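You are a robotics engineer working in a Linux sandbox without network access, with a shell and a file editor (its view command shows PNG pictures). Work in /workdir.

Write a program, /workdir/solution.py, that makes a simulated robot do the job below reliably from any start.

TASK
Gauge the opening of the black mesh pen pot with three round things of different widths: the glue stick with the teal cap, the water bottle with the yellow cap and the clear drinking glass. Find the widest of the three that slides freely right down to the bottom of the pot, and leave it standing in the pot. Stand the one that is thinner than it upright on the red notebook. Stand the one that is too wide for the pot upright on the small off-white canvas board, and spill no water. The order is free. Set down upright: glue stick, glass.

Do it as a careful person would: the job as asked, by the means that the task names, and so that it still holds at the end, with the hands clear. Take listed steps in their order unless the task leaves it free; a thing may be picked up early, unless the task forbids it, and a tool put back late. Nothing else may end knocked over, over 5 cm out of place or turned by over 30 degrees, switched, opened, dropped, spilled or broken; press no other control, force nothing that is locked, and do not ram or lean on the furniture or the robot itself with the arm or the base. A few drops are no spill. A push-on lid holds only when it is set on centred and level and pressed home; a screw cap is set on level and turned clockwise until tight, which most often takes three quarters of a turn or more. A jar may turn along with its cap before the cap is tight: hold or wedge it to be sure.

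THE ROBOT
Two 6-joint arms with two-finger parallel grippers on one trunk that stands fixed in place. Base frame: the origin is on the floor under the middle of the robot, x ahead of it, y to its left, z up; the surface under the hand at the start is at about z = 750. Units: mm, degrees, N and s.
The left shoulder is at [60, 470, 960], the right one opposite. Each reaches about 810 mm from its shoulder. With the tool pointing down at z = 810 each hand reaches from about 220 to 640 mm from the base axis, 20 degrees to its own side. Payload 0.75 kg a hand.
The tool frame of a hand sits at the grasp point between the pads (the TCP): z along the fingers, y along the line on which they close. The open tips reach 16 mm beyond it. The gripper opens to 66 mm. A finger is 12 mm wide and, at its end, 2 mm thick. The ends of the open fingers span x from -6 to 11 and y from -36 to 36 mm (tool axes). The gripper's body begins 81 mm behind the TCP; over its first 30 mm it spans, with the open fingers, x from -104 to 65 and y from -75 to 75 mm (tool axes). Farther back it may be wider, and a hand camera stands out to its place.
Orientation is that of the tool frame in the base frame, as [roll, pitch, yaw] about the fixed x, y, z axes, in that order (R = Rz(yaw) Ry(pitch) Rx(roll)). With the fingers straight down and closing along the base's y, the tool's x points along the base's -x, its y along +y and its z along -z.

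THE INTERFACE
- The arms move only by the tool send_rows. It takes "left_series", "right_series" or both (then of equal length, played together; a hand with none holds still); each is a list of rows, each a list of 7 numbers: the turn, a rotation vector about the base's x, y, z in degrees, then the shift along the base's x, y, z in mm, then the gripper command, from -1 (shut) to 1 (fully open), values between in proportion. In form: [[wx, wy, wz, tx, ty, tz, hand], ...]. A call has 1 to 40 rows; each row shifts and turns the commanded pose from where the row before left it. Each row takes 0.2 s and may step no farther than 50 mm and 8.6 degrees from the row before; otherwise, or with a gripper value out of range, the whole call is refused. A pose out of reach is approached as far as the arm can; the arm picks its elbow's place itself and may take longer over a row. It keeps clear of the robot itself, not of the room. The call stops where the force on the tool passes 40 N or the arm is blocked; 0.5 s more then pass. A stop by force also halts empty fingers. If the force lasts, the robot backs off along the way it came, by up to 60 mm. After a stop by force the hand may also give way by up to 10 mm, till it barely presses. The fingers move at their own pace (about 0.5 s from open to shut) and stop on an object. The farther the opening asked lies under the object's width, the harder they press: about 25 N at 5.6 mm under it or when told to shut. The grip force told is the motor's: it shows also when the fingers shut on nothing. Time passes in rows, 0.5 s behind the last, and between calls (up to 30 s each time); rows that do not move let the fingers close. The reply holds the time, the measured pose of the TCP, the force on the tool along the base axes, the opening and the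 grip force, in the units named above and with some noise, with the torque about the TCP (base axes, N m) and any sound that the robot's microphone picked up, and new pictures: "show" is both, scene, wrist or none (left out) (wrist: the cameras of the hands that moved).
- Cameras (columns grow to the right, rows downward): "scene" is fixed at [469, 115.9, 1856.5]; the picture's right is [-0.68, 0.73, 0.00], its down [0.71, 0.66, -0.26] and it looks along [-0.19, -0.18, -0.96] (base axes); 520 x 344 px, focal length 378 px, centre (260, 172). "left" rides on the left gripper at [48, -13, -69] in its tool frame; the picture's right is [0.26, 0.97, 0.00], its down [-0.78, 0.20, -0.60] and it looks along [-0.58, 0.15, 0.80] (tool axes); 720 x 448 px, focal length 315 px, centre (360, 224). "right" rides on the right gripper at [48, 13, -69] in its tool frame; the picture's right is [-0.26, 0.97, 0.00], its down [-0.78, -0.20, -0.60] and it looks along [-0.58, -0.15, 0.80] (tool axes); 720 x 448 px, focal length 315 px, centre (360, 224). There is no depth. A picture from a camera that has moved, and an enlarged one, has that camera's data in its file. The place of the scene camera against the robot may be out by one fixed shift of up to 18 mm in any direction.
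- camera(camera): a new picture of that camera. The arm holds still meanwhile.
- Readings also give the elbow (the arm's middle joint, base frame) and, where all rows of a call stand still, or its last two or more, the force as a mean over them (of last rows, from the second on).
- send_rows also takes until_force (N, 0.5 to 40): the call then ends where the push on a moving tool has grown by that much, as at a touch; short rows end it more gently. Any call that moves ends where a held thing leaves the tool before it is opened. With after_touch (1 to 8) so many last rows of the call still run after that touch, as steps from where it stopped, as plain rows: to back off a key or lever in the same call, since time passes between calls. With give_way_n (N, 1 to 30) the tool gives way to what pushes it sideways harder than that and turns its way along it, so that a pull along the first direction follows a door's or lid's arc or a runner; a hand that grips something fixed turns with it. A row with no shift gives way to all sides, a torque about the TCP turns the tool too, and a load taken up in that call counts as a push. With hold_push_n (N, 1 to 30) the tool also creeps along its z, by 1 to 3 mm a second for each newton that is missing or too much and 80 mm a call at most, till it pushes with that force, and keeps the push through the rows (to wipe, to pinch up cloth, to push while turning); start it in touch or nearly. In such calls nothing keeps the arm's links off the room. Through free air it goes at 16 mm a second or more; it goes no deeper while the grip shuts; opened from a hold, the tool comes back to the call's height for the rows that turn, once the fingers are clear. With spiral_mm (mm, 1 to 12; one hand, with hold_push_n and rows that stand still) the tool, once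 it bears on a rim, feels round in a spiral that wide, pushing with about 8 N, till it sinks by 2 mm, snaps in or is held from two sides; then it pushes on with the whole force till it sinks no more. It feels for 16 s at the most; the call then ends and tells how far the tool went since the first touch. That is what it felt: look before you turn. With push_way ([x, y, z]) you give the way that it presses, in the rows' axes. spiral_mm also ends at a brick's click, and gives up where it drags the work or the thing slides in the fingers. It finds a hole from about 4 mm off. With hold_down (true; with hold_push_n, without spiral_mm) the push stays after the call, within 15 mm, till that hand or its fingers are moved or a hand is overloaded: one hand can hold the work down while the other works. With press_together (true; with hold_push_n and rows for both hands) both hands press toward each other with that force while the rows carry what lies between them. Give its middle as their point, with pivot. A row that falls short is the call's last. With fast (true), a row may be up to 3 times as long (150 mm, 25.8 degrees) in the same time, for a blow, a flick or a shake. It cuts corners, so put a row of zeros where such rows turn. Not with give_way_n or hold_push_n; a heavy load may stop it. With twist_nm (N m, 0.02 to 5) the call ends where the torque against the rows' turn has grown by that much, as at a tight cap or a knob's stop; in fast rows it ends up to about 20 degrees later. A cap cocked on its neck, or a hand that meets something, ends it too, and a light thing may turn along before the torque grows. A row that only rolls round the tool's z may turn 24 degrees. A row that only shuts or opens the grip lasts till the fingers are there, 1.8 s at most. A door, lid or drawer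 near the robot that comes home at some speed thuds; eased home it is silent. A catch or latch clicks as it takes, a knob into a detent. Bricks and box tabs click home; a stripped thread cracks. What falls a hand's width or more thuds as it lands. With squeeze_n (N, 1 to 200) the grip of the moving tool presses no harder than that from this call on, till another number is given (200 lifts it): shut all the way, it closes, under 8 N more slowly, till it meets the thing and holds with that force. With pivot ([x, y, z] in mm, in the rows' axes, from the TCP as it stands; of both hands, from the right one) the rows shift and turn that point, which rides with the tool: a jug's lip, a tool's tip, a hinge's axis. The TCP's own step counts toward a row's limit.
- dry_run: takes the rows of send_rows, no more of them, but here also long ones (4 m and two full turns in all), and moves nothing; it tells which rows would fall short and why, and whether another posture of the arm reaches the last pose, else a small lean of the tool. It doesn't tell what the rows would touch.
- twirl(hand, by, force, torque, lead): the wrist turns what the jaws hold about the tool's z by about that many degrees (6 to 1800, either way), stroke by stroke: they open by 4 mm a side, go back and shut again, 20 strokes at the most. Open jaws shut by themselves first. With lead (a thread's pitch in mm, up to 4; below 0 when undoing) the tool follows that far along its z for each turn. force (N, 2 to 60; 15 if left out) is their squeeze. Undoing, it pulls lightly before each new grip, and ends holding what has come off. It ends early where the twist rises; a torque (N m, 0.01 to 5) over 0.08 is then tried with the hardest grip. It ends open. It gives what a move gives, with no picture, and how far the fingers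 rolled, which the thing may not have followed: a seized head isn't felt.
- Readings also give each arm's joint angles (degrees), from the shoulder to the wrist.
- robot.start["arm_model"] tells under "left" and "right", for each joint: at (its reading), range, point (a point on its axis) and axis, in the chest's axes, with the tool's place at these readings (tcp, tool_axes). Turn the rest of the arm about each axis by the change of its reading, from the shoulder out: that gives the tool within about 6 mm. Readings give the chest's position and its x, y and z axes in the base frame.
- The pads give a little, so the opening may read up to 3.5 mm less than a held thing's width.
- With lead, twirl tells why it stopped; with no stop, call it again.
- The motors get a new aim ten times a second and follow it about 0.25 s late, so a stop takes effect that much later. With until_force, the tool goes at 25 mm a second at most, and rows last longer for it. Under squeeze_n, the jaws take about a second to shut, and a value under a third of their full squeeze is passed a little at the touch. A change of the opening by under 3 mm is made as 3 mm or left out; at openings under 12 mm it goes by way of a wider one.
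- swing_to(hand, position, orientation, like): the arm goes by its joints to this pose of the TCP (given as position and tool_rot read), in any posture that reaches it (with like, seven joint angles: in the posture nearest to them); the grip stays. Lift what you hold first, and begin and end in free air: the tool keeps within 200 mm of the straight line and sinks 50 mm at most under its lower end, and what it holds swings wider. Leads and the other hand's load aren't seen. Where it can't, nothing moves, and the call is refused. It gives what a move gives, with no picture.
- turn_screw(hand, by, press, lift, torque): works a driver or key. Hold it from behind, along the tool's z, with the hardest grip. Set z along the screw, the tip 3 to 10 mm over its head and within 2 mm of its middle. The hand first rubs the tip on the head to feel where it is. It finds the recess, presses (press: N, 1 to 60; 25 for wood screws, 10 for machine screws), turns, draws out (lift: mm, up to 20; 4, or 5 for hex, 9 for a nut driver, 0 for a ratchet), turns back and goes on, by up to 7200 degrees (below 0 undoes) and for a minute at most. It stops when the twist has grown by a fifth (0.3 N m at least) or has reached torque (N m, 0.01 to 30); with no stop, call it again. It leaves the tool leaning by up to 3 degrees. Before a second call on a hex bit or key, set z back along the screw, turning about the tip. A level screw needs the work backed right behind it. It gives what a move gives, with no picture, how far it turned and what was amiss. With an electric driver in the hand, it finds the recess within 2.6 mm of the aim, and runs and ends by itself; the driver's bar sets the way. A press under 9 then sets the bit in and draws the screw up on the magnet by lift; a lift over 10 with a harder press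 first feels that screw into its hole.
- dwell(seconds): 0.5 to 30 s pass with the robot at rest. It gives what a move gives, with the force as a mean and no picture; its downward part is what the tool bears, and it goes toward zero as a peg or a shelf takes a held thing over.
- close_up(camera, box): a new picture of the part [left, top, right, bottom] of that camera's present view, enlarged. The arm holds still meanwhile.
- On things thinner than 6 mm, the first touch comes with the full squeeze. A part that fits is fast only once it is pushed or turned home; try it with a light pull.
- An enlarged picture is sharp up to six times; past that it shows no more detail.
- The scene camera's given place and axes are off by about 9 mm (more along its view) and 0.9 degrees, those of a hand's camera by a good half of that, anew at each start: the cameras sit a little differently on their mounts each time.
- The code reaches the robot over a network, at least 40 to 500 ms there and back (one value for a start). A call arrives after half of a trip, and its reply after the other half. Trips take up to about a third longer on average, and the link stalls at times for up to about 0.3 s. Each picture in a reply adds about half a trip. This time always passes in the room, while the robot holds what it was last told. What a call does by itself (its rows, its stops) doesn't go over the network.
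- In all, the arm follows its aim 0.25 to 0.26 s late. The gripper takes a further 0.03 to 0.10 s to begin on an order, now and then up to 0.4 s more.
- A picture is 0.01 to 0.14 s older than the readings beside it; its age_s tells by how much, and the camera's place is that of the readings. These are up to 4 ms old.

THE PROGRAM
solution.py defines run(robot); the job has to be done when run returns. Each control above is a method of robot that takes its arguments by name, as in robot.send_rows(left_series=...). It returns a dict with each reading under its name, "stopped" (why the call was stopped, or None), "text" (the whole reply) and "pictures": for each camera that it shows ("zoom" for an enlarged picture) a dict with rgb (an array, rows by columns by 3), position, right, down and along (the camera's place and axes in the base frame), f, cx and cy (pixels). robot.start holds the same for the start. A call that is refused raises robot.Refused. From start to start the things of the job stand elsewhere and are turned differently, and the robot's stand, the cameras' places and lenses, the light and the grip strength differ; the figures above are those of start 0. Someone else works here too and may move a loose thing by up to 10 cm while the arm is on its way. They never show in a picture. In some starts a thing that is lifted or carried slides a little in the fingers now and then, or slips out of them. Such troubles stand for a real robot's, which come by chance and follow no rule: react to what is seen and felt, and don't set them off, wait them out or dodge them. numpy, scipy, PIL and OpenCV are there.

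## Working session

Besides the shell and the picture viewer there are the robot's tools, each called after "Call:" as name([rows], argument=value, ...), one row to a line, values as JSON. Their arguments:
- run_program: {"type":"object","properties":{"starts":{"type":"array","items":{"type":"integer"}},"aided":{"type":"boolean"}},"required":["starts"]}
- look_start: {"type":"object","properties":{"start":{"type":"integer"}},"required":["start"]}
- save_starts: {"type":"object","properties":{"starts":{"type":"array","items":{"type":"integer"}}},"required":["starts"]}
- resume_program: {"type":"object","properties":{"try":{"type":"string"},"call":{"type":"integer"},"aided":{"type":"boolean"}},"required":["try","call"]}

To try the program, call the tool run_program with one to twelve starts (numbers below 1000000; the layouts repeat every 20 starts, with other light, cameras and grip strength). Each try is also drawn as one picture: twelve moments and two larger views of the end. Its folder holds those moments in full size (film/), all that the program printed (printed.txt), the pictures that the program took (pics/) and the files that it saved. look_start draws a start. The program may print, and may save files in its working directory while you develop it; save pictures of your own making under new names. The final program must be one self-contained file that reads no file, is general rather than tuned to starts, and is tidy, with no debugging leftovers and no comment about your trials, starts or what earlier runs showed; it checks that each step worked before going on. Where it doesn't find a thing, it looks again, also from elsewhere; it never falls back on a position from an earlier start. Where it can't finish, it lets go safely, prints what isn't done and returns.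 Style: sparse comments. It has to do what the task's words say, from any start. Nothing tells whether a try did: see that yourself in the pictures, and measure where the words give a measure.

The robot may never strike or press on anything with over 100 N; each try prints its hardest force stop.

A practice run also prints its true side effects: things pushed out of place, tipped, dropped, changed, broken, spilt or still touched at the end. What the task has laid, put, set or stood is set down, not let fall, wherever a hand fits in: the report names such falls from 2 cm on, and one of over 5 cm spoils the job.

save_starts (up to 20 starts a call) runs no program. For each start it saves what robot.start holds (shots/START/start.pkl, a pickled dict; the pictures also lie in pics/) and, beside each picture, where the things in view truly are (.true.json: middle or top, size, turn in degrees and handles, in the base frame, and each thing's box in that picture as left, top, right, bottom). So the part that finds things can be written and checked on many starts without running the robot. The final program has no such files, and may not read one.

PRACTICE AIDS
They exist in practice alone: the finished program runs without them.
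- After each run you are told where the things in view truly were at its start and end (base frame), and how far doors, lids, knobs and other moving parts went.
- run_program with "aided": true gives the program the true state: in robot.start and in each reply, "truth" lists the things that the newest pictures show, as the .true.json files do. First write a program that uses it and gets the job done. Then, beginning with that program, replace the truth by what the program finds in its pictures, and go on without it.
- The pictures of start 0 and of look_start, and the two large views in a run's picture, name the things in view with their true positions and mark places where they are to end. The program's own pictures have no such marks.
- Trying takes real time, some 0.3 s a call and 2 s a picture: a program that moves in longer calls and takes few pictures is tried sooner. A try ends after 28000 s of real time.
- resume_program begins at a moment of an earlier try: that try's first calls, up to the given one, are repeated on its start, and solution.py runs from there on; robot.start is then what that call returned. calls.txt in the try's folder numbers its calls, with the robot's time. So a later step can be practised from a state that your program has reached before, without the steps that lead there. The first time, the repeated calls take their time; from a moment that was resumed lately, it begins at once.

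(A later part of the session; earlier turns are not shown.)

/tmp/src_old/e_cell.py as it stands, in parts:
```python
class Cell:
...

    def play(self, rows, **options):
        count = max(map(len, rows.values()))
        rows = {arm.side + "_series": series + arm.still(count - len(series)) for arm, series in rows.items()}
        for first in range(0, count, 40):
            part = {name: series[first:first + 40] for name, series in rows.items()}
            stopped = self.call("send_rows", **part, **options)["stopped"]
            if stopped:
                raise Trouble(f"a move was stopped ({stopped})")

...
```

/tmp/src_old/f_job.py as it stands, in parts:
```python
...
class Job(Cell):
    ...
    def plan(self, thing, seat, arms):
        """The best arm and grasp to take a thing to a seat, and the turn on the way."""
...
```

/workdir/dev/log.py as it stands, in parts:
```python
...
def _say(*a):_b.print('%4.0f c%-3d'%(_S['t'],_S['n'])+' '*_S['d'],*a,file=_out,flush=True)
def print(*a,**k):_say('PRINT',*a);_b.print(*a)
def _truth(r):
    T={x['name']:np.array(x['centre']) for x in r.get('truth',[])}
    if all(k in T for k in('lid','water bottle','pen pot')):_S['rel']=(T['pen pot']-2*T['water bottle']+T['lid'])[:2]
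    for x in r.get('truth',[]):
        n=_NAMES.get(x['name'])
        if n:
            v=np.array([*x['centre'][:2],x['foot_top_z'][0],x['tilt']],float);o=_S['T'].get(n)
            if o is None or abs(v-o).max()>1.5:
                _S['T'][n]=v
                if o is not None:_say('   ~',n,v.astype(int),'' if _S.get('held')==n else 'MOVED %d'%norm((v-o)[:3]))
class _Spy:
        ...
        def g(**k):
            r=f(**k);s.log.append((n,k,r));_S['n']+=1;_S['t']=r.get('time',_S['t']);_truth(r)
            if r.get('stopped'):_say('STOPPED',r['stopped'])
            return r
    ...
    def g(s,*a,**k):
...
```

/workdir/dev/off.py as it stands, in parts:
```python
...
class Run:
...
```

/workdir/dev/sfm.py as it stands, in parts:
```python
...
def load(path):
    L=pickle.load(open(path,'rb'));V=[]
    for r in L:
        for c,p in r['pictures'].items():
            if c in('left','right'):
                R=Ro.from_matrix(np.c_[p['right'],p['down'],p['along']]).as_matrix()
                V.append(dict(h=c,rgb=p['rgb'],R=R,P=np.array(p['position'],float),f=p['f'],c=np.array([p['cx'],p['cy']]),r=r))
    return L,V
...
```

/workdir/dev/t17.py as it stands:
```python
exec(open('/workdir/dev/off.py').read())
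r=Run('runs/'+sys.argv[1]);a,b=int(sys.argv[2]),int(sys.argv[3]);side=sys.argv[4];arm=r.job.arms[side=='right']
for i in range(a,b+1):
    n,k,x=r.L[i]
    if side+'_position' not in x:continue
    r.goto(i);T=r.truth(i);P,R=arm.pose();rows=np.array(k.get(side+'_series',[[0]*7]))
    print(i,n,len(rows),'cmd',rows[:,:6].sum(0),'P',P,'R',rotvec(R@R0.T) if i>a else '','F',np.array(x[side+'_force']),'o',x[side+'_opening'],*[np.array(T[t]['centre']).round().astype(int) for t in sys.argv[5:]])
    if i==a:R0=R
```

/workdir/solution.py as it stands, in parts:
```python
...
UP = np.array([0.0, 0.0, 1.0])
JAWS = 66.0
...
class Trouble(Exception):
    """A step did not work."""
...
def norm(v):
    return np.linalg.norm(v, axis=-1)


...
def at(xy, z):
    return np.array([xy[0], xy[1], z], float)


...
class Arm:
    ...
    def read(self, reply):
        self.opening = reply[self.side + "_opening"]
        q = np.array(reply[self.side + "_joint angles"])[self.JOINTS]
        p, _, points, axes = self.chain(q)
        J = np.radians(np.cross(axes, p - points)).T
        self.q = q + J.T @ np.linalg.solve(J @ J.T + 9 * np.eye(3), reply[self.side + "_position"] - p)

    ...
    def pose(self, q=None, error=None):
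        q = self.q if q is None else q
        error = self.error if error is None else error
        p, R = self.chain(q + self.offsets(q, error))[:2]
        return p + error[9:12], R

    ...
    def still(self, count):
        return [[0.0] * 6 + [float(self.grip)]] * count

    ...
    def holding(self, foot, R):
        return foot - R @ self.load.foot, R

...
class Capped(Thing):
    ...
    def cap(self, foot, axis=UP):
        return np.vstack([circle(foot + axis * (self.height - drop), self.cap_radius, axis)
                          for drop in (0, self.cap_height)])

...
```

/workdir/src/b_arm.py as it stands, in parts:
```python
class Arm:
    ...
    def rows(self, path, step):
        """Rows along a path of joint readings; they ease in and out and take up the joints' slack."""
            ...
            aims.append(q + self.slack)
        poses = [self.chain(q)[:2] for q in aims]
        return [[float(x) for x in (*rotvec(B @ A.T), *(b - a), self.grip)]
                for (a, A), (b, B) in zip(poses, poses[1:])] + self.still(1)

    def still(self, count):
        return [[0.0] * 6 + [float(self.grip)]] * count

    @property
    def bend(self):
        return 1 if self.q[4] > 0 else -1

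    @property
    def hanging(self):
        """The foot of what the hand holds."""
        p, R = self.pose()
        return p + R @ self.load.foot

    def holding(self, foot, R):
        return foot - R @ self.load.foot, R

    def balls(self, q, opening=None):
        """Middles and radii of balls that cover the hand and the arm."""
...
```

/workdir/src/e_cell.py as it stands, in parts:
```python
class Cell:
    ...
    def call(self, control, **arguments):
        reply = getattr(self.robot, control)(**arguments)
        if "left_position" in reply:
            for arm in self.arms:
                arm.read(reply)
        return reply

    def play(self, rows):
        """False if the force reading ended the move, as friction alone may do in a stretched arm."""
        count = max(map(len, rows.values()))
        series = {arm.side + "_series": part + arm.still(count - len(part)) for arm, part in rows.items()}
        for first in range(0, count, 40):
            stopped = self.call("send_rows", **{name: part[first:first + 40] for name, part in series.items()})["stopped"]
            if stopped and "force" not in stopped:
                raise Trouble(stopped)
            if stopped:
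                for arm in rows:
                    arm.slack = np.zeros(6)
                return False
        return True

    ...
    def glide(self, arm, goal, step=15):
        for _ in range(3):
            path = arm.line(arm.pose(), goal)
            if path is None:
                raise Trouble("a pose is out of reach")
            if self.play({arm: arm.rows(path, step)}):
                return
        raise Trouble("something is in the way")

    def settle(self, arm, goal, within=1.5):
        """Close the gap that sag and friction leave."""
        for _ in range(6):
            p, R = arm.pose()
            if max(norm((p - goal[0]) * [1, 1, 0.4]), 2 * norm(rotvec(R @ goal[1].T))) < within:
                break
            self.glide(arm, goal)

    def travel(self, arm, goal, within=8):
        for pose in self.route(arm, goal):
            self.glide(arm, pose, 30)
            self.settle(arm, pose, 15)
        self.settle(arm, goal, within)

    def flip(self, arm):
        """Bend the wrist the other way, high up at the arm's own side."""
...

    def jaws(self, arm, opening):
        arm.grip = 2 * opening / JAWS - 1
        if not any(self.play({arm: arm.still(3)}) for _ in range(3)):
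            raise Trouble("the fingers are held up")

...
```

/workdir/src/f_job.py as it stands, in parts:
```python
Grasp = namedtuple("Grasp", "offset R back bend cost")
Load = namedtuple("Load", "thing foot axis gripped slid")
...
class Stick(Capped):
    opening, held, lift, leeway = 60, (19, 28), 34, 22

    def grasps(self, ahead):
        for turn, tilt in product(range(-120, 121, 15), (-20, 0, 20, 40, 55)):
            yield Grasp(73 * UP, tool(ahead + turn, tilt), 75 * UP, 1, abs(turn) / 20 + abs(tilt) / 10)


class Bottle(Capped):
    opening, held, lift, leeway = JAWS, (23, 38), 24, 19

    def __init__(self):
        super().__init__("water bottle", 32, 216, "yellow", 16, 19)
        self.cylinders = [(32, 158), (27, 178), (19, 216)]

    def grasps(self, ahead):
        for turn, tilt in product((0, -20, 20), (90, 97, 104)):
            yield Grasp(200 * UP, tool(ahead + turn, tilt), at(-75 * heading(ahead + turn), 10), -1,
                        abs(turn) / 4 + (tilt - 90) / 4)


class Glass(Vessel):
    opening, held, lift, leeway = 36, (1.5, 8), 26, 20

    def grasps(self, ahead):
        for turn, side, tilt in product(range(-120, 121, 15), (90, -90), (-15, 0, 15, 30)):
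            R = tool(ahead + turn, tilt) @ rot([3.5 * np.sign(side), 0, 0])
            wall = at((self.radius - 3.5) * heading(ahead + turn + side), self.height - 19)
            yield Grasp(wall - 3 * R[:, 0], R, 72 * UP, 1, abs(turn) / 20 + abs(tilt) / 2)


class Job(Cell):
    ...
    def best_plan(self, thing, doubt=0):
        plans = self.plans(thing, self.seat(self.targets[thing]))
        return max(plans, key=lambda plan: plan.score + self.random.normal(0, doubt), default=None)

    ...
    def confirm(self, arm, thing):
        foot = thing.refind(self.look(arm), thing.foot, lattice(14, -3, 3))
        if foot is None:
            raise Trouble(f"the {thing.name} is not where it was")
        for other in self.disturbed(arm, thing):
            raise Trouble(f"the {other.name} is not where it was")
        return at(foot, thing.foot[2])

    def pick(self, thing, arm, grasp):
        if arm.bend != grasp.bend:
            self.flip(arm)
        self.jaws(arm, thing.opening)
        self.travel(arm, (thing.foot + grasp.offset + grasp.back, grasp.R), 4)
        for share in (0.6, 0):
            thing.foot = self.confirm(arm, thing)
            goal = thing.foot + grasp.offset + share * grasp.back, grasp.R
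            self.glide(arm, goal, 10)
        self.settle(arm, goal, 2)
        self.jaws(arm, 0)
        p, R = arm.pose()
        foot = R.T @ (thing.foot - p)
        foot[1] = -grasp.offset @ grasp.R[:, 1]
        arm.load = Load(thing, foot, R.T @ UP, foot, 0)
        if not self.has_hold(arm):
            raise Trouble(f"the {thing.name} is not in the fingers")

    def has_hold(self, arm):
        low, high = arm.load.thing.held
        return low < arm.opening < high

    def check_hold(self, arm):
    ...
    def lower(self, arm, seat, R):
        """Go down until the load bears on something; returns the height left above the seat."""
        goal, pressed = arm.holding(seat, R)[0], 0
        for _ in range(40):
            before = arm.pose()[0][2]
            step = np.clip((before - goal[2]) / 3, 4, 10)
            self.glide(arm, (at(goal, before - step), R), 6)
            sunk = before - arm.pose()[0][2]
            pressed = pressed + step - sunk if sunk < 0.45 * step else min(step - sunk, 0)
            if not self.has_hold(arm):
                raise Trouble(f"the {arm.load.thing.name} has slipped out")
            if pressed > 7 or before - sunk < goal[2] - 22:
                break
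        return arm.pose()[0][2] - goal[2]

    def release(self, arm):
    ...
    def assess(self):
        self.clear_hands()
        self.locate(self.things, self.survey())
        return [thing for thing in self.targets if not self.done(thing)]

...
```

View /workdir/v/a.png

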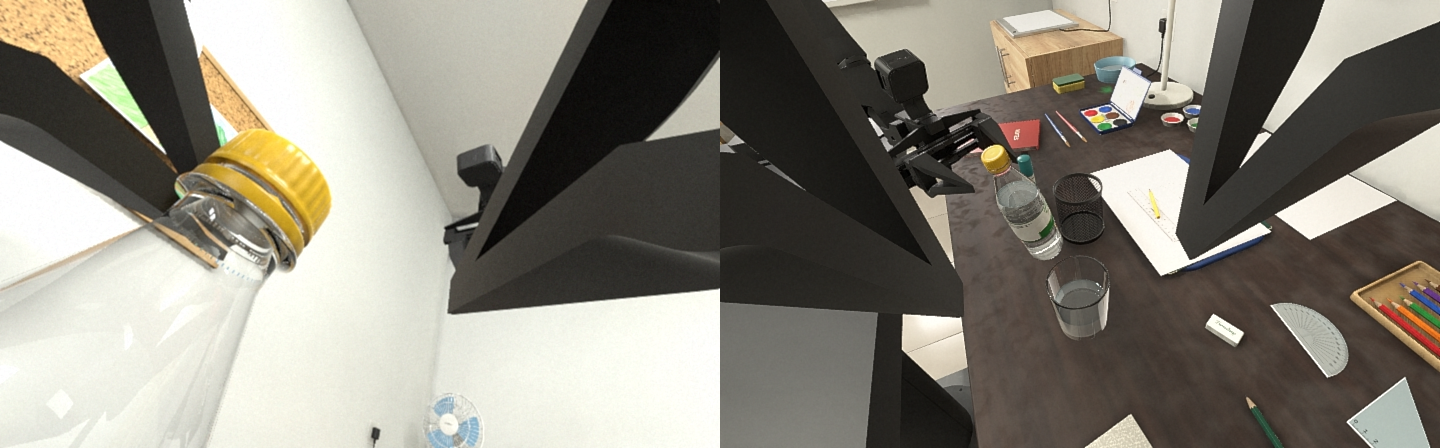

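```bash
cd /workdir && python3 - <<'E'
def sub(path,a,b,n=1):
    s=open(path).read();assert s.count(a)>=1,(path,a);open(path,'w').write(s.replace(a,b) if n==0 else s.replace(a,b,n))
sub('src/f_job.py','''            if pressed > 7 or before - sunk < goal[2] - 22:
                break
        return arm.pose()[0][2] - goal[2]
''','''            height = before - sunk - goal[2]
            if pressed > (11 if height < 6 else 22) or height < -22:
                break
        return height
''')
sub('src/e_cell.py','def play(self, rows):','def play(self, rows, **options):')
sub('src/e_cell.py','''            stopped = self.call("send_rows", **{name: part[first:first + 40] for name, part in series.items()})["stopped"]
''','''            chunk = {name: part[first:first + 40] for name, part in series.items()}
            stopped = self.call("send_rows", **chunk, **options)["stopped"]
''')
sub('src/e_cell.py','''    def jaws(self, arm, opening):
        arm.grip = 2 * opening / JAWS - 1
        if not any(self.play({arm: arm.still(3)}) for _ in range(3)):''','''    def jaws(self, arm, opening, squeeze=200):
        arm.grip = 2 * opening / JAWS - 1
        if not any(self.play({arm: arm.still(6)}, squeeze_n=squeeze) for _ in range(3)):''')
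E
cat > dev/e6.py <<'E'


def _work(s):
    s.assess();plan=s.best_plan(s.bottle);arm,g=plan.arm,plan.grasp;b=s.bottle
    s.flip(arm);s.travel(arm,(b.foot+g.offset+g.back,g.R),4)
    b.foot=s.confirm(arm,b);T=lambda:_S['T']['bottle'].copy();home=T()
    s.glide(arm,(b.foot+g.offset+0.5*g.back,g.R),10);b.foot=s.confirm(arm,b);off=b.foot-T()[:3];_say('off',off)
    C=[(190,200),(191,10),(198,10),(191,15)]
    for k in range(64):
        t0=T();h,sq=C[k%len(C)];h+=s.random.uniform(-2,2);depth=s.random.uniform(-3,3)
        if t0[3]>8:break
        goal=t0[:3]+off+h*UP-depth*g.R[:,2]+s.random.uniform(-2,2)*g.R[:,1],g.R
        s.glide(arm,goal,10);s.settle(arm,goal,2);z=arm.pose()[0][2]-750;s.jaws(arm,0,sq);o=arm.opening;t1=T()
        p,R=arm.pose();f=R.T@(t1[:3]+off-p);arm.load=Load(b,f,R.T@UP,f,0);b.held=(10,50)
        s.glide(arm,arm.holding(at(home+np.r_[off,0],775),g.R),8);t2=T();z2=arm.pose()[0][2]-750;o2=arm.opening
        r=s.lower(arm,at(home+np.r_[off,0],750),g.R)
        t3=T();o3=arm.opening;z3=arm.pose()[0][2]-750;s.jaws(arm,48);t4=T();arm.load=None
        _say('EXP k%d z %.1f d %.1f open %.1f %.1f %.1f'%(k%len(C),z,depth,o,o2,o3),'hang %.1f tilt %d end %.1f'%(z2-t2[2]+750,t2[3],z3),t3[2:]-[750,0],'release %.1f'%norm((t4-t3)[:2]),t4[3])
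        if t4[3]>1 or norm((t4-t3)[:2])>8:
            for dz in (1,2,3):
                s.jaws(arm,0,8);o=arm.opening;t3=T();s.jaws(arm,48);_say('EXP k%d again'%(k%len(C)),dz,o,T()-t3)
                if T()[3]<2 and norm((T()-t3)[:2])<6:break
Job.work=_work
E
cat src/*.py dev/log.py dev/e6.py | sed 's/abs(v-o).max()>1.5/abs(v-o).max()>0.5/' > solution.py
```

```text
(no output)
```

Call:
run_program(starts=[104], aided=true)

```text
start 104: the program ran to its end; ended at 1259 s after 615 calls; force stops 0; side effects: water bottle is still touched; water bottle/cap is still touched; picture: runs/020_start104/film.png
truly, at the start (base frame, mm): glue stick middle [426.0, 145.0, 798.0], turned 65.0 degrees; notebook middle [415.0, 431.0, 756.0], turned -108.0 degrees; water bottle middle [353.0, -39.0, 856.0], turned 76.0 degrees; pen pot middle [484.0, 11.0, 799.0], turned 95.0 degrees; brush water glass middle [417.0, -158.0, 796.0], turned -77.0 degrees; small canvas board middle [355.0, -354.0, 751.0], turned 9.0 degrees; lid middle [353.0, -39.0, 960.0], turned 76.0 degrees; white eraser middle [580.0, -255.0, 756.0], turned -65.0 degrees; clear ruler middle [615.0, -21.0, 764.0], turned 92.0 degrees; short yellow pencil middle [626.0, -1.0, 768.0], turned 71.0 degrees; green soft lead pencil middle [545.0, -400.0, 754.0], turned 86.0 degrees
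truly, at the end (base frame, mm): glue stick middle [426.0, 145.0, 798.0], turned 65.0 degrees; notebook middle [415.0, 431.0, 756.0], turned -108.0 degrees; water bottle middle [358.0, -42.0, 857.0], turned 75.0 degrees; pen pot middle [484.0, 11.0, 799.0], turned 95.0 degrees; brush water glass middle [417.0, -158.0, 796.0], turned -77.0 degrees; small canvas board middle [355.0, -354.0, 751.0], turned 9.0 degrees; lid middle [358.0, -43.0, 960.0], turned 75.0 degrees; clear ruler middle [615.0, -21.0, 764.0], turned 92.0 degrees; short yellow pencil middle [626.0, -1.0, 768.0], turned 71.0 degrees; drawing of the hut middle [655.0, 0.0, 763.0], its own corners [[760.0, -149.0, 763.0], [760.0, 148.0, 763.0], [550.0, 148.0, 763.0], [550.0, -149.0, 763.0]], 100% lying open; green writing pad middle [660.0, -2.0, 761.0], turned 93.0 degrees; white eraser middle [580.0, -255.0, 756.0], turned -65.0 degrees; blue lap board middle [668.0, -1.0, 755.0], turned 91.0 degrees; green soft lead pencil middle [545.0, -400.0, 754.0], turned 86.0 degrees
truly, parts that move: lamp shade turns from -50 (shut) to 50 (open) degrees: -0 at the start, -0 to -0 on the way, -0 at the end; watercolour box lid turns from 0 (shut) to 115 (open) degrees: 115 at the start, 115 to 115 on the way, 115 at the end; lamp switch slides from 0 (shut) to 3 (open) mm: -0 at the start, -0 to -0 on the way, -0 at the end
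CRASH
```

```bash
cd /workdir && grep EXP runs/020_start104/out.txt | cut -c6- | sort -s -k3,3 | tr -s ' ' | sed 's/EXP //;s/release/rel/;s/open/o/;s/tilt/t/' | cut -c1-110; tail -3 runs/020_start104/out.txt | cut -c1-200
```

```text
c48 k0 z 188.9 d -0.9 o 27.7 24.6 24.6 hang 194.4 t 1 end 194.4 [-1. 2.] rel 2.8 0.0
c95 k0 z 189.9 d -1.6 o 25.4 24.6 24.6 hang 193.6 t 1 end 193.9 [-1. 2.] rel 3.6 0.0
c143 k0 z 185.7 d 0.5 o 28.9 24.6 25.4 hang 195.0 t 2 end 194.9 [-1. 4.] rel 7.1 0.0
c196 k0 z 184.4 d -0.4 o 30.4 24.6 24.6 hang 194.6 t 2 end 194.5 [-2. 4.] rel 6.4 0.0
c252 k0 z 190.3 d 2.6 o 25.7 25.7 25.7 hang 192.7 t 1 end 192.6 [-1. 2.] rel 3.6 0.0
c306 k0 z 189.3 d 1.9 o 26.9 24.2 24.2 hang 194.3 t 1 end 194.4 [0. 1.] rel 2.0 0.0
c355 k0 z 187.9 d -2.8 o 27.3 24.6 25.4 hang 193.7 t 1 end 193.7 [-1. 2.] rel 3.6 0.0
c410 k0 z 191.3 d 0.4 o 25.4 24.6 24.6 hang 193.3 t 0 end 194.2 [-1. 2.] rel 2.2 0.0
c461 k0 z 185.5 d -0.5 o 29.2 24.6 24.6 hang 193.8 t 1 end 194.0 [-1. 2.] rel 4.2 0.0
c507 k0 z 188.6 d 1.9 o 27.3 24.6 24.2 hang 193.9 t 1 end 194.8 [-1. 2.] rel 4.2 0.0
c556 k0 z 188.5 d -2.6 o 26.9 24.6 25.0 hang 193.3 t 1 end 193.9 [0. 2.] rel 2.8 0.0
c610 k0 z 187.0 d 3.0 o 28.9 24.6 25.4 hang 194.9 t 1 end 195.2 [-1. 3.] rel 6.4 0.0
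c59 k1 z 188.2 d 0.6 o 26.5 25.0 25.4 hang 194.5 t 0 end 195.2 [-1. 2.] rel 2.8 0.0
c107 k1 z 187.7 d -1.0 o 28.1 25.4 25.0 hang 195.0 t 0 end 195.0 [-1. 2.] rel 3.6 0.0
c158 k1 z 189.4 d -1.8 o 28.5 25.4 25.4 hang 196.1 t 1 end 195.8 [0. 1.] rel 2.2 0.0
c208 k1 z 191.4 d 2.7 o 26.5 25.4 25.0 hang 194.9 t 1 end 195.4 [0. 0.] rel 0.0 0.0
c266 k1 z 191.1 d 2.6 o 25.7 25.4 25.4 hang 195.7 t 1 end 195.4 [0. 1.] rel 2.2 0.0
c318 k1 z 188.0 d 1.8 o 27.7 25.4 25.4 hang 194.9 t 0 end 195.8 [-1. 2.] rel 4.2 0.0
c370 k1 z 187.0 d 1.5 o 30.4 26.9 25.4 hang 197.9 t 1 end 196.0 [-1. 3.] rel 5.1 0.0
c423 k1 z 186.9 d 2.3 o 29.6 25.4 25.0 hang 197.8 t 3 end 196.6 [0. 1.] rel 2.2 0.0
c473 k1 z 189.9 d 2.8 o 26.5 25.0 25.4 hang 194.6 t 0 end 195.5 [0. 1.] rel 2.2 0.0
c520 k1 z 190.8 d -2.9 o 25.4 25.4 25.4 hang 193.6 t 0 end 194.1 [0. 1.] rel 1.0 0.0
c568 k1 z 190.8 d -0.1 o 26.5 25.4 25.4 hang 194.6 t 0 end 194.6 [0. 1.] rel 1.4 0.0
c71 k2 z 192.7 d 2.3 o 26.9 25.4 25.0 hang 196.1 t 1 end 195.4 [-1. 1.] rel 2.8 0.0
c115 k2 z 194.4 d 1.8 o 25.4 25.4 25.4 hang 195.3 t 1 end 196.0 [-1. 3.] rel 5.8 0.0
c171 k2 z 196.5 d -2.4 o 26.5 26.5 26.5 hang 197.4 t 1 end 197.7 [0. 1.] rel 1.4 0.0
c226 k2 z 197.5 d -0.0 o 27.7 27.7 25.7 hang 200.3 t 0 end 194.5 [0. 1.] rel 1.4 1.0
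c280 k2 z 193.9 d 2.2 o 25.0 25.0 25.0 hang 196.0 t 1 end 195.9 [0. 0.] rel 1.0 0.0
c330 k2 z 194.5 d 0.2 o 26.9 26.9 26.9 hang 197.4 t 1 end 197.6 [-1. 2.] rel 3.6 0.0
c385 k2 z 199.0 d -2.6 o 27.3 27.3 26.5 hang 199.9 t 2 end 197.6 [-1. 2.] rel 3.2 0.0
c433 k2 z 197.2 d -1.3 o 26.9 26.9 26.9 hang 198.9 t 1 end 199.4 [0. 1.] rel 2.2 0.0
c485 k2 z 197.1 d 0.6 o 27.7 27.7 27.7 hang 200.1 t 0 end 199.8 [0. 1.] rel 1.4 0.0
c532 k2 z 196.6 d 0.9 o 27.7 27.7 27.3 hang 200.2 t 1 end 198.4 [-1. 2.] rel 2.2 0.0
c584 k2 z 198.5 d -1.1 o 27.7 27.3 27.3 hang 199.5 t 0 end 198.1 [0. 1.] rel 2.2 0.0
c83 k3 z 190.4 d -2.5 o 26.1 25.4 25.7 hang 193.1 t 0 end 194.2 [-1. 2.] rel 3.6 0.0
c129 k3 z 186.2 d -0.6 o 30.0 25.0 25.4 hang 194.3 t 1 end 194.8 [-1. 3.] rel 6.7 0.0
c183 k3 z 190.3 d -0.4 o 25.7 25.0 25.0 hang 193.7 t 1 end 194.4 [-1. 2.] rel 3.6 0.0
c239 k3 z 191.5 d -0.5 o 25.0 25.0 25.4 hang 194.2 t 1 end 194.6 [0. 1.] rel 2.2 0.0
c294 k3 z 192.0 d -2.1 o 25.4 25.0 24.6 hang 194.7 t 1 end 194.3 [0. 1.] rel 1.4 0.0
c343 k3 z 187.9 d -2.8 o 29.6 25.0 25.7 hang 194.6 t 1 end 194.9 [-1. 3.] rel 6.7 0.0
c397 k3 z 188.5 d -0.9 o 26.5 25.0 25.0 hang 195.0 t 1 end 194.2 [0. 1.] rel 1.0 0.0
c447 k3 z 186.6 d 1.9 o 29.6 25.4 25.4 hang 195.1 t 1 end 195.6 [-1. 2.] rel 4.2 0.0
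c497 k3 z 185.9 d -0.6 o 31.2 25.0 25.4 hang 195.4 t 1 end 195.8 [-1. 3.] rel 5.8 0.0
c544 k3 z 190.4 d 2.7 o 28.9 25.0 25.4 hang 194.9 t 1 end 195.6 [0. 1.] rel 2.8 0.0
c596 k3 z 191.0 d 2.3 o 25.7 25.0 25.4 hang 195.1 t 1 end 195.2 [-1. 2.] rel 4.5 0.0
    raise Trouble(stopped)
<run_path>.Trouble: stopped in row 7 (left hand): the held thing left the tool; the commanded pose is now the measured one
```

```bash
cd /workdir && python3 dev/t17.py 020_start104 609 615 left "water bottle" lid; python3 - <<'E'
exec(open('/workdir/dev/off.py').read())
r=Run('runs/020_start104');print(r.L[615][2]['text'][:900]);print(r.L[614][2]['text'][:600])
r=Run('runs/016_start102');print(r.L[169][2]['text'][:500])
E
```

```text
609 send_rows 5 cmd [ 0.2  0.3  0.   0.3 -0.3 -4. ] P [357.4 -36.  945.2] R  F [ 0.2 -0.2 13.9] o 25.4 [355 -39 858] [351 -36 961]
610 send_rows 6 cmd [0. 0. 0. 0. 0. 0.] P [357.4 -36.  945.2] R [-0.  0.  0.] F [0.6 2.3 0.5] o 48.0 [360 -43 857] [360 -44 960]
611 send_rows 5 cmd [-0.3  0.2  0.5 12.1 -6.2 -1. ] P [365.  -38.7 921.4] R [-0.5 -0.2  0.4] F [-8.  11.3  5.6] o 48.0 [360 -43 856] [360 -43 960]
612 send_rows 5 cmd [-0.9 -0.3 -0.2  1.2 -1.7 38.5] P [367.  -41.2 938.8] R [-0.2  0.6  0.4] F [  1.   -1.6 -10.4] o 48.0 [360 -43 856] [360 -43 960]
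613 send_rows 4 cmd [ 1.3  0.5 -0.1 -3.3  5.1 -6.7] P [365.1 -38.2 936.5] R [0.8 1.1 0.4] F [  6.6 -12.3 -10.2] o 48.0 [360 -43 856] [360 -43 960]
614 send_rows 6 cmd [0. 0. 0. 0. 0. 0.] P [364.  -38.5 936.9] R [ 0.9  1.  -0. ] F [ 3.4 -6.5 -0.8] o 31.2 [360 -43 857] [361 -42 960]
615 send_rows 9 cmd [-0.5 -0.6  0.4 -9.8  5.6 25.7] P [357.7 -33.2 948.5] R [1.7 1.2 0.4] F [-1.4  1.4  1.1] o 26.1 [358 -42 857] [358 -43 960]
time: 1258.5
left_position: [352.7, -38.0, 948.1]
left_tool_rot: [162.2, 88.4, 102.2]
left_force: [-1.4, 1.4, 1.1]
left_torque: [-0.2, -0.08, 0.04]
left_opening: 26.1
left_grip_force: 10.2
left_joint angles: [60.1, 30.1, 0.0, 111.9, 0.1, -50.4, -0.6]
left_elbow: [160.9, 294.8, 1190.0]
right_position: [376.3, -333.5, 1100.2]
right_tool_rot: [178.4, 4.8, -99.5]
right_force: [-1.5, -0.3, 0.5]
right_torque: [0.04, 0.02, 0.0]
right_opening: 65.9
right_grip_force: 0.0
right_joint angles: [20.5, -3.2, 0.0, 86.3, 5.0, 95.9, -59.6]
right_elbow: [100.1, -455.1, 1263.1]
left joints allow a turn about the tool's z of: [170.0, -170.0]
chest position: [0.1, -0.0, 959.9]
chest axes: [[1.0, 0.0, 0.0], [0.0, 1.0, 0.0], [0.0, 0.0, 1.0]]
stopped in row 7 (left hand): the held thing left the tool; the commanded pose is now the measured one
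time: 1256.0
left_position: [358.9, -43.4, 936.4]
left_tool_rot: [164.8, 89.2, 104.4]
left_force: [3.4, -6.5, -0.8]
left_mean force: [4.69, -9.11, -4.03]
left_torque: [0.08, 0.05, 0.07]
left_opening: 31.2
left_grip_force: 8.3
left_joint angles: [59.4, 33.1, 0.0, 109.9, -1.3, -52.2, 0.5]
left_elbow: [169.0, 286.0, 1179.1]
right_position: [376.3, -333.5, 1100.2]
right_tool_rot: [178.4, 4.8, -99.5]
right_force: [-0.5, 0.2, -0.3]
right_mean force: [0.08, -0.13, 0.16]
right_torque: [-0.02, -0.01, 0.01]
right_opening: 65.9
right_grip_force: 0.0
right_joint angles: [20.5, -3.2, 0.0, 86.3, 5.0, 95.9, 
time: 325.3
left_position: [376.3, 335.0, 1087.4]
left_tool_rot: [-175.8, 4.8, 100.5]
left_force: [-1.9, -0.6, 0.6]
left_torque: [0.0, -0.1, 0.04]
left_opening: 66.0
left_grip_force: 0.2
left_joint angles: [19.5, -2.1, 0.0, 87.6, 6.2, 95.8, -59.6]
left_elbow: [106.0, 454.0, 1262.0]
right_position: [440.4, -199.7, 864.7]
right_tool_rot: [174.3, -1.8, 166.7]
right_force: [-1.9, -1.5, -9.9]
right_torque: [0.18, -0.2, 0.0]
right_opening: 13.6
right_grip_force: 0.1
right_joint angles: [33.2, 27.0, 0.
```

```bash
cd /workdir && python3 dev/t17.py 020_start104 599 609 left "water bottle" | cut -c1-150;python3 dev/t17.py 020_start104 548 558 left "water bottle" | cut -c1-150; python3 dev/t17.py 017_start107 55 72 left "glue stick" | cut -c1-150
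```

```text
599 send_rows 6 cmd [0. 0. 0. 0. 0. 0.] P [361.4 -43.  937.7] R  F [-3.8  7.7  2.7] o 28.9 [357 -45 857]
600 send_rows 9 cmd [-1.   0.1  0.6 -4.1 10.6 39. ] P [357.5 -34.1 951.9] R [1.  1.2 0.4] F [  7.2 -12.2 -15.6] o 24.6 [353 -36 865]
601 send_rows 6 cmd [ -0.7  -0.6  -0.1   2.7  -5.2 -17.2] P [359.  -36.5 951.7] R [-0.6  0.4  0.5] F [-7.4 11.9  2.9] o 24.6 [356 -40 865]
602 send_rows 5 cmd [  1.3   0.2  -0.4  -3.6   3.8 -11. ] P [356.4 -36.  945.4] R [-0.1  0.2 -0.1] F [ 1.3 -3.   1.3] o 24.6 [354 -39 858]
603 send_rows 5 cmd [-1.1 -0.2  0.7  4.7 -3.3  2.5] P [359.5 -36.2 944.6] R [-0.4  0.2  0.6] F [-6.8 11.   3.3] o 24.6 [357 -39 857]
604 send_rows 5 cmd [ 0.2 -0.  -0.5 -1.9 -0.2 -4. ] P [359.8 -36.4 944.9] R [-1.  -0.1  0.7] F [-3.9  8.3  5.1] o 25.0 [357 -40 857]
605 send_rows 5 cmd [  1.9   1.   -0.3  -3.7   4.2 -11.6] P [358.3 -36.7 945. ] R [-1.  -0.5  0.2] F [ 5.1 -8.3  1.7] o 25.0 [356 -40 857]
606 send_rows 5 cmd [ 0.6  0.9  0.4  0.7  1.1 -4. ] P [358.8 -36.  945. ] R [-0.8 -0.1  0.2] F [  5.2 -10.3   3.3] o 25.4 [356 -39 857]
607 send_rows 5 cmd [ 0.5  0.3  0.1 -0.6  0.  -4. ] P [359.1 -35.6 945.1] R [-0.6  0.3  0.7] F [ 5.1 -8.1  5.1] o 25.4 [356 -39 857]
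608 send_rows 5 cmd [ 0.1 -0.3 -0.6 -1.6 -0.8 -2.9] P [358.  -35.7 945.1] R [-0.5 -0.   0.3] F [ 2.4 -4.9 10.5] o 25.4 [356 -39 858]
609 send_rows 5 cmd [ 0.2  0.3  0.   0.3 -0.3 -4. ] P [357.4 -36.  945.2] R [-0.6 -0.3  0.1] F [ 0.2 -0.2 13.9] o 25.4 [355 -39 858]
548 send_rows 9 cmd [-0.8 -0.5  0.3 -5.9  6.3 39. ] P [360.7 -39.8 953.3] R  F [  8.8 -13.7 -15.8] o 24.6 [355 -38 867]
549 send_rows 5 cmd [  0.2   0.4  -0.5  -1.8  -0.3 -24. ] P [358.6 -39.5 952.3] R [-1.3 -0.6 -0.5] F [ 2.2 -4.   2. ] o 24.6 [354 -39 866]
550 send_rows 5 cmd [-0.8 -0.5  0.1  3.2 -4.2  2.6] P [359.7 -41.8 950.5] R [-1.6 -0.8 -0.5] F [-5.4  9.5  2.1] o 24.6 [355 -42 864]
551 send_rows 5 cmd [  1.2   0.7   0.2  -2.    5.4 -10.6] P [359.  -39.3 944.5] R [-1.2 -0.4 -0.6] F [ 1.7 -4.4  2.4] o 24.6 [354 -39 858]
552 send_rows 5 cmd [-0.9 -0.8  0.5  3.7 -4.1  2.5] P [361.1 -39.3 943.9] R [-1.5 -0.7 -0. ] F [-5.3 11.6  3.5] o 24.6 [356 -39 857]
553 send_rows 5 cmd [ 0.4 -0.1 -0.5 -2.  -1.2 -4. ] P [360.7 -41.3 943.7] R [-1.6 -1.2 -0.2] F [-5.8 11.8  3.9] o 24.6 [356 -40 857]
554 send_rows 5 cmd [  1.1   1.3  -0.1  -3.    4.9 -10.6] P [360.8 -40.3 943.9] R [-1.9 -1.1 -0.3] F [ 5.4 -9.6  2.7] o 24.6 [356 -40 857]
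555 send_rows 5 cmd [ 0.9  0.6  0.  -1.   0.3 -5. ] P [360.6 -40.1 943.9] R [-1.8 -1.1 -0.3] F [ 5.9 -8.2  4.8] o 25.0 [356 -39 857]
556 send_rows 6 cmd [0. 0. 0. 0. 0. 0.] P [360.6 -40.1 943.9] R [-1.8 -1.1 -0.3] F [-0.5  1.6 -0.7] o 48.4 [358 -41 856]
557 send_rows 5 cmd [-0.3 -0.   0.2  8.8 -1.8  2.4] P [363.4 -38.9 934. ] R [-0.5  0.2 -0.5] F [-7.9 11.3  5.4] o 48.4 [358 -41 856]
558 send_rows 4 cmd [-2.6 -2.2  0.1  2.4 -1.  27.7] P [365.9 -39.9 940.8] R [-1.1 -0.6 -0.2] F [-3.2  1.8 -6.3] o 48.4 [358 -41 856]Traceback (most recent call last):
  File "/workdir/dev/t17.py", line 7, in <module>
    print(i,n,len(rows),'cmd',rows[:,:6].sum(0),'P',P,'R',rotvec(R@R0.T) if i>a else '','F',np.array(x[side+'_force']),'o',x[side+'_opening'],*[np.array(T[t]['centre']).round().astype(int) for t in sys.argv[5:]])
                                                                   ^^
NameError: name 'R0' is not defined. Did you mean: 'R'?
```

```bash
cd /workdir && python3 - <<'E'
def sub(path,a,b,n=1):
    s=open(path).read();assert s.count(a)>=1,(path,a);open(path,'w').write(s.replace(a,b) if n==0 else s.replace(a,b,n))
f='src/f_job.py';c='src/e_cell.py'
sub(f,'opening, held, lift, leeway = 60, (19, 28), 34, 22','opening, squeeze, held, lift, leeway = 60, 200, (19, 28), 34, 22')
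sub(f,'''    opening, held, lift, leeway = JAWS, (23, 38), 24, 19
''','''    """Hangs in the fingers by its cap. A hard grip would bite into the thin neck."""

    opening, squeeze, held, lift, leeway = JAWS, 12, (22, 36), 24, 19
''')
sub(f,'Grasp(200 * UP','Grasp(194 * UP')
sub(f,'opening, held, lift, leeway = 36, (1.5, 8), 26, 20','opening, squeeze, held, lift, leeway = 36, 200, (1.5, 8), 26, 20')
sub(f,'self.jaws(arm, 0)','self.jaws(arm, 0, thing.squeeze)')
sub(f,'''        if not self.has_hold(arm):
            raise Trouble(f"the {thing.name} is not in the fingers")

    def has_hold(self, arm):
        low, high = arm.load.thing.held
        return low < arm.opening < high
''','''        if not arm.has_hold:
            raise Trouble(f"the {thing.name} is not in the fingers")
''')
sub(f,'''        if not self.has_hold(arm):
            raise Trouble(f"the {load.thing.name} has slipped out")
''','')
sub(f,'''            if not self.has_hold(arm):
                raise Trouble(f"the {arm.load.thing.name} has slipped out")
''','')
sub(f,'''                break
        return height
''','''                break
        self.play({arm: [[0, 0, 0, 0, 0, float(max(pressed, 0)), arm.grip]]})
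        return height
''')
sub(f,'if not self.has_hold(arm):','if not arm.has_hold:')
sub('src/b_arm.py','''    @property
    def hanging''','''    @property
    def has_hold(self):
        low, high = self.load.thing.held
        return low < self.opening < high

    @property
    def hanging''')
sub(c,'''        """False if the force reading ended the move, as friction alone may do in a stretched arm."""''','''        """False if the move ended early, as friction in a stretched arm or a settling grip may make it."""''')
sub(c,'''if stopped and "force" not in stopped:''','''if stopped and "force" not in stopped and "held thing" not in stopped:''')
sub(c,'''            if self.play({arm: arm.rows(path, step)}):
                return
''','''            finished = self.play({arm: arm.rows(path, step)})
            if arm.load and not arm.has_hold:
                raise Trouble(f"the {arm.load.thing.name} has slipped out")
            if finished:
                return
''')
E
cat src/*.py dev/log.py > solution.py; grep -n "has_hold" src/*.py; grep -h STOPPED runs/0*/out.txt | cut -c10- | sed 's/[0-9.]\+/N/g' | tr -s ' ' | sort | uniq -c
```

```text
src/b_arm.py:124:    def has_hold(self):
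src/e_cell.py:106:            if arm.load and not arm.has_hold:
src/f_job.py:182:        if not arm.has_hold:
src/f_job.py:243:            if not arm.has_hold:
      3  STOPPED stopped in row N (left hand): the force on the tool passed its limit at N N (the readings are from after the stop); the commanded pose is now the measured one
      1  STOPPED stopped in row N (left hand): the held thing left the tool; the commanded pose is now the measured one
```

Call:
run_program(starts=[107,109,110,111,112,113], aided=true)

```text
start 107: the program ran to its end; ended at 520 s after 248 calls; force stops 0; side effects: none; picture: runs/021_start107/film.png
truly, at the start (base frame, mm): glue stick middle [533.0, 98.0, 798.0], turned -70.0 degrees; notebook middle [379.0, 387.0, 756.0], turned 100.0 degrees; water bottle middle [494.0, -101.0, 856.0], turned 13.0 degrees; pen pot middle [415.0, -2.0, 799.0], turned -99.0 degrees; brush water glass middle [445.0, -217.0, 796.0], turned 11.0 degrees; small canvas board middle [386.0, -408.0, 751.0], turned -157.0 degrees; lid middle [494.0, -101.0, 960.0], turned 12.0 degrees
truly, at the end (base frame, mm): glue stick middle [376.0, 385.0, 811.0], turned -46.0 degrees; notebook middle [379.0, 387.0, 756.0], turned 100.0 degrees; water bottle middle [414.0, -3.0, 860.0], turned 24.0 degrees; pen pot middle [415.0, -3.0, 799.0], turned -99.0 degrees; brush water glass middle [387.0, -405.0, 799.0], turned -18.0 degrees; small canvas board middle [386.0, -408.0, 751.0], turned -157.0 degrees; lid middle [414.0, -3.0, 964.0], turned 24.0 degrees; art brush middle [565.0, 300.0, 755.0], turned -91.0 degrees; white eraser middle [580.0, -355.0, 756.0], turned -65.0 degrees; art brush middle [605.0, 300.0, 755.0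], turned -88.0 degrees; green soft lead pencil middle [545.0, -500.0, 754.0], turned 86.0 degrees; lamp shade middle [684.0, -58.0, 1272.0], turned to -0.0 degrees (shut -50.0, open 50.0)
truly, parts that move: lamp shade turns from -50 (shut) to 50 (open) degrees: -0 at the start, -0 to -0 on the way, -0 at the end; watercolour box lid turns from 0 (shut) to 115 (open) degrees: 115 at the start, 115 to 115 on the way, 115 at the end; lamp switch slides from 0 (shut) to 3 (open) mm: -0 at the start, -0 to -0 on the way, -0 at the end

start 109: the program ran to its end; ended at 629 s after 260 calls; force stops 0; side effects: none; picture: runs/021_start109/film.png
truly, at the start (base frame, mm): glue stick middle [499.0, 117.0, 798.0], turned -86.0 degrees; notebook middle [374.0, 341.0, 756.0], turned -160.0 degrees; water bottle middle [379.0, 4.0, 856.0], turned 118.0 degrees; pen pot middle [411.0, 120.0, 799.0], turned 40.0 degrees; brush water glass middle [316.0, -211.0, 796.0], turned 29.0 degrees; small canvas board middle [346.0, -417.0, 751.0], turned 103.0 degrees; lid middle [379.0, 4.0, 960.0], turned 118.0 degrees; art brush middle [565.0, 350.0, 755.0], turned -91.0 degrees; art brush middle [605.0, 350.0, 755.0], turned -88.0 degrees; short yellow pencil middle [626.0, -51.0, 768.0], turned 71.0 degrees; clear ruler middle [615.0, -71.0, 764.0], turned 92.0 degrees
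truly, at the end (base frame, mm): glue stick middle [367.0, 341.0, 811.0], turned -69.0 degrees; notebook middle [374.0, 341.0, 756.0], turned -160.0 degrees; water bottle middle [413.0, 117.0, 860.0], turned 121.0 degrees; pen pot middle [411.0, 118.0, 799.0], turned 39.0 degrees; brush water glass middle [343.0, -417.0, 799.0], turned -16.0 degrees; small canvas board middle [346.0, -417.0, 751.0], turned 103.0 degrees; lid middle [413.0, 117.0, 964.0], turned 121.0 degrees; art brush middle [565.0, 350.0, 755.0], turned -91.0 degrees; white eraser middle [580.0, -305.0, 756.0], turned -65.0 degrees; art brush middle [605.0, 350.0, 755.0], turned -88.0 degrees; green soft lead pencil middle [545.0, -450.0, 754.0], turned 86.0 degrees
truly, parts that move: lamp shade turns from -50 (shut) to 50 (open) degrees: -0 at the start, -0 to -0 on the way, -0 at the end; watercolour box lid turns from 0 (shut) to 115 (open) degrees: 115 at the start, 115 to 115 on the way, 115 at the end; shavings drawer slides from 0 (shut) to 50 (open) mm: 0 at the start, 0 to 0 on the way, 0 at the end

start 110: the program ran to its end; ended at 533 s after 270 calls; force stops 1, the hardest at 40 N; side effects: none; picture: runs/021_start110/film.png
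truly, at the start (base frame, mm): glue stick middle [442.0, 101.0, 798.0], turned -86.0 degrees; notebook middle [364.0, 286.0, 756.0], turned -133.0 degrees; water bottle middle [409.0, -251.0, 856.0], turned -50.0 degrees; pen pot middle [342.0, -30.0, 799.0], turned -162.0 degrees; brush water glass middle [294.0, -228.0, 796.0], turned 154.0 degrees; small canvas board middle [321.0, -422.0, 751.0], turned 158.0 degrees; lid middle [409.0, -251.0, 960.0], turned -50.0 degrees; white eraser middle [580.0, -355.0, 756.0], turned -65.0 degrees; green soft lead pencil middle [545.0, -500.0, 754.0], turned 86.0 degrees; protractor middle [686.0, -403.0, 751.0], turned -98.0 degrees; clear ruler middle [615.0, -121.0, 764.0], turned 92.0 degrees; even-sided set square middle [683.0, -535.0, 751.0], turned -86.0 degrees; short yellow pencil middle [626.0, -101.0, 768.0], turned 71.0 degrees; drawing of the hut middle [655.0, -100.0, 763.0], its own corners [[760.0, -248.0, 763.0], [760.0, 49.0, 763.0], [550.0, 48.0, 763.0], [550.0, -249.0, 763.0]], 100% lying open; art brush middle [565.0, 300.0, 755.0], turned -91.0 degrees; green writing pad middle [660.0, -102.0, 761.0], turned 93.0 degrees
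truly, at the end (base frame, mm): glue stick middle [367.0, 280.0, 811.0], turned -77.0 degrees; notebook middle [364.0, 286.0, 756.0], turned -133.0 degrees; water bottle middle [344.0, -31.0, 860.0], turned -23.0 degrees; pen pot middle [342.0, -30.0, 799.0], turned -162.0 degrees; brush water glass middle [318.0, -425.0, 799.0], turned 111.0 degrees; small canvas board middle [321.0, -422.0, 751.0], turned 158.0 degrees; lid middle [344.0, -31.0, 964.0], turned -23.0 degrees; art brush middle [565.0, 300.0, 755.0], turned -91.0 degrees; white eraser middle [580.0, -355.0, 756.0], turned -65.0 degrees; art brush middle [605.0, 300.0, 755.0], turned -88.0 degrees; green soft lead pencil middle [545.0, -500.0, 754.0], turned 86.0 degrees; left table drawer middle [465.0, 330.0, 647.0], slid to 0.0 (shut 0.0, open 320.0)
truly, parts that move: left table drawer slides from 0 (shut) to 320 (open) mm: 0 at the start, 0 to 0 on the way, 0 at the end; watercolour box lid turns from 0 (shut) to 115 (open) degrees: 115 at the start, 115 to 115 on the way, 115 at the end; right table drawer slides from 0 (shut) to 320 (open) mm: 0 at the start, 0 to 0 on the way, 0 at the end; lamp shade turns from -50 (shut) to 50 (open) degrees: -0 at the start, -0 to -0 on the way, -0 at the end

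start 111: the program ran to its end; ended at 505 s after 255 calls; force stops 0; side effects: none; picture: runs/021_start111/film.png
truly, at the start (base frame, mm): glue stick middle [536.0, 173.0, 798.0], turned -60.0 degrees; notebook middle [438.0, 439.0, 756.0], turned -90.0 degrees; water bottle middle [368.0, 20.0, 856.0], turned -60.0 degrees; pen pot middle [409.0, 176.0, 799.0], turned -99.0 degrees; brush water glass middle [367.0, -258.0, 796.0], turned 107.0 degrees; small canvas board middle [401.0, -390.0, 751.0], turned -167.0 degrees; lid middle [368.0, 20.0, 960.0], turned -60.0 degrees; art brush middle [615.0, 400.0, 755.0], turned -91.0 degrees; art brush middle [655.0, 400.0, 755.0], turned -88.0 degrees
truly, at the end (base frame, mm): glue stick middle [423.0, 431.0, 811.0], turned -32.0 degrees; notebook middle [438.0, 439.0, 756.0], turned -90.0 degrees; water bottle middle [408.0, 177.0, 860.0], turned -43.0 degrees; pen pot middle [409.0, 176.0, 799.0], turned -99.0 degrees; brush water glass middle [402.0, -392.0, 799.0], turned 90.0 degrees; small canvas board middle [401.0, -390.0, 751.0], turned -167.0 degrees; lid middle [408.0, 177.0, 964.0], turned -43.0 degrees; art brush middle [615.0, 400.0, 755.0], turned -91.0 degrees; green soft lead pencil middle [595.0, -400.0, 754.0], turned 86.0 degrees; white eraser middle [630.0, -255.0, 756.0], turned -65.0 degrees; art brush middle [655.0, 400.0, 755.0], turned -88.0 degrees
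truly, parts that move: lamp shade turns from -50 (shut) to 50 (open) degrees: -0 at the start, -0 to -0 on the way, -0 at the end; watercolour box lid turns from 0 (shut) to 115 (open) degrees: 115 at the start, 115 to 115 on the way, 115 at the end; lamp arm turns from -25 (shut) to 45 (open) degrees: -0 at the start, -0 to -0 on the way, -0 at the end; lamp switch slides from 0 (shut) to 3 (open) mm: -0 at the start, -0 to -0 on the way, -0 at the end

start 112: the program ran to its end; ended at 513 s after 247 calls; force stops 0; side effects: none; picture: runs/021_start112/film.png
truly, at the start (base frame, mm): glue stick middle [337.0, 85.0, 798.0], turned -58.0 degrees; notebook middle [407.0, 369.0, 756.0], turned 20.0 degrees; water bottle middle [475.0, -235.0, 856.0], turned -136.0 degrees; pen pot middle [423.0, -5.0, 799.0], turned -29.0 degrees; brush water glass middle [328.0, -229.0, 796.0], turned 40.0 degrees; small canvas board middle [396.0, -378.0, 751.0], turned -131.0 degrees; lid middle [475.0, -235.0, 960.0], turned -136.0 degrees; lamp shade middle [684.0, -58.0, 1272.0], turned to -0.0 degrees (shut -50.0, open 50.0)
truly, at the end (base frame, mm): glue stick middle [406.0, 372.0, 811.0], turned -17.0 degrees; notebook middle [407.0, 369.0, 756.0], turned 20.0 degrees; water bottle middle [417.0, -12.0, 860.0], turned -113.0 degrees; pen pot middle [415.0, -11.0, 799.0], turned -25.0 degrees; brush water glass middle [396.0, -381.0, 799.0], turned 18.0 degrees; small canvas board middle [396.0, -378.0, 751.0], turned -131.0 degrees; lid middle [417.0, -12.0, 964.0], turned -113.0 degrees; art brush middle [565.0, 300.0, 755.0], turned -91.0 degrees; white eraser middle [580.0, -355.0, 756.0], turned -65.0 degrees; art brush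 middle [605.0, 300.0, 755.0], turned -88.0 degrees; green soft lead pencil middle [545.0, -500.0, 754.0], turned 86.0 degrees; lamp shade middle [684.0, -58.0, 1272.0], turned to -0.0 degrees (shut -50.0, open 50.0)
truly, parts that move: lamp shade turns from -50 (shut) to 50 (open) degrees: -0 at the start, -0 to -0 on the way, -0 at the end; watercolour box lid turns from 0 (shut) to 115 (open) degrees: 115 at the start, 115 to 115 on the way, 115 at the end; lamp arm turns from -25 (shut) to 45 (open) degrees: -0 at the start, -0 to -0 on the way, -0 at the end

start 113: the program ran to its end; ended at 584 s after 253 calls; force stops 0; side effects: none; picture: runs/021_start113/film.png
truly, at the start (base frame, mm): glue stick middle [377.0, 129.0, 798.0], turned -98.0 degrees; notebook middle [365.0, 348.0, 756.0], turned 67.0 degrees; water bottle middle [427.0, -131.0, 856.0], turned -20.0 degrees; pen pot middle [475.0, 61.0, 799.0], turned -18.0 degrees; brush water glass middle [326.0, -80.0, 796.0], turned -76.0 degrees; small canvas board middle [431.0, -445.0, 751.0], turned -161.0 degrees; lid middle [427.0, -131.0, 960.0], turned -20.0 degrees; clear ruler middle [615.0, -71.0, 764.0], turned 92.0 degrees; short yellow pencil middle [626.0, -51.0, 768.0], turned 71.0 degrees; white eraser middle [580.0, -305.0, 756.0], turned -65.0 degrees; art brush middle [565.0, 350.0, 755.0], turned -91.0 degrees; drawing of the hut middle [655.0, -50.0, 763.0], its own corners [[760.0, -198.0, 763.0], [760.0, 99.0, 763.0], [550.0, 98.0, 763.0], [550.0, -199.0, 763.0]], 100% lying open; green writing pad middle [660.0, -52.0, 761.0], turned 93.0 degrees; art brush middle [605.0, 350.0, 755.0], turned -88.0 degrees; lamp shade middle [684.0, -8.0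, 1272.0], turned to -0.0 degrees (shut -50.0, open 50.0); blue lap board middle [668.0, -51.0, 755.0], turned 91.0 degrees
truly, at the end (base frame, mm): glue stick middle [370.0, 350.0, 811.0], turned -73.0 degrees; notebook middle [365.0, 348.0, 756.0], turned 67.0 degrees; water bottle middle [477.0, 62.0, 860.0], turned -11.0 degrees; pen pot middle [478.0, 62.0, 799.0], turned -16.0 degrees; brush water glass middle [426.0, -447.0, 799.0], turned -131.0 degrees; small canvas board middle [431.0, -445.0, 751.0], turned -161.0 degrees; lid middle [477.0, 62.0, 964.0], turned -11.0 degrees; art brush middle [565.0, 350.0, 755.0], turned -91.0 degrees; white eraser middle [580.0, -305.0, 756.0], turned -65.0 degrees; green soft lead pencil middle [545.0, -450.0, 754.0], turned 86.0 degrees; art brush middle [605.0, 350.0, 755.0], turned -88.0 degrees
truly, parts that move: lamp shade turns from -50 (shut) to 50 (open) degrees: -0 at the start, -0 to -0 on the way, -0 at the end; watercolour box lid turns from 0 (shut) to 115 (open) degrees: 115 at the start, 115 to 115 on the way, 115 at the end; lamp arm turns from -25 (shut) to 45 (open) degrees: -0 at the start, -0 to -0 on the way, -0 at the end
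```

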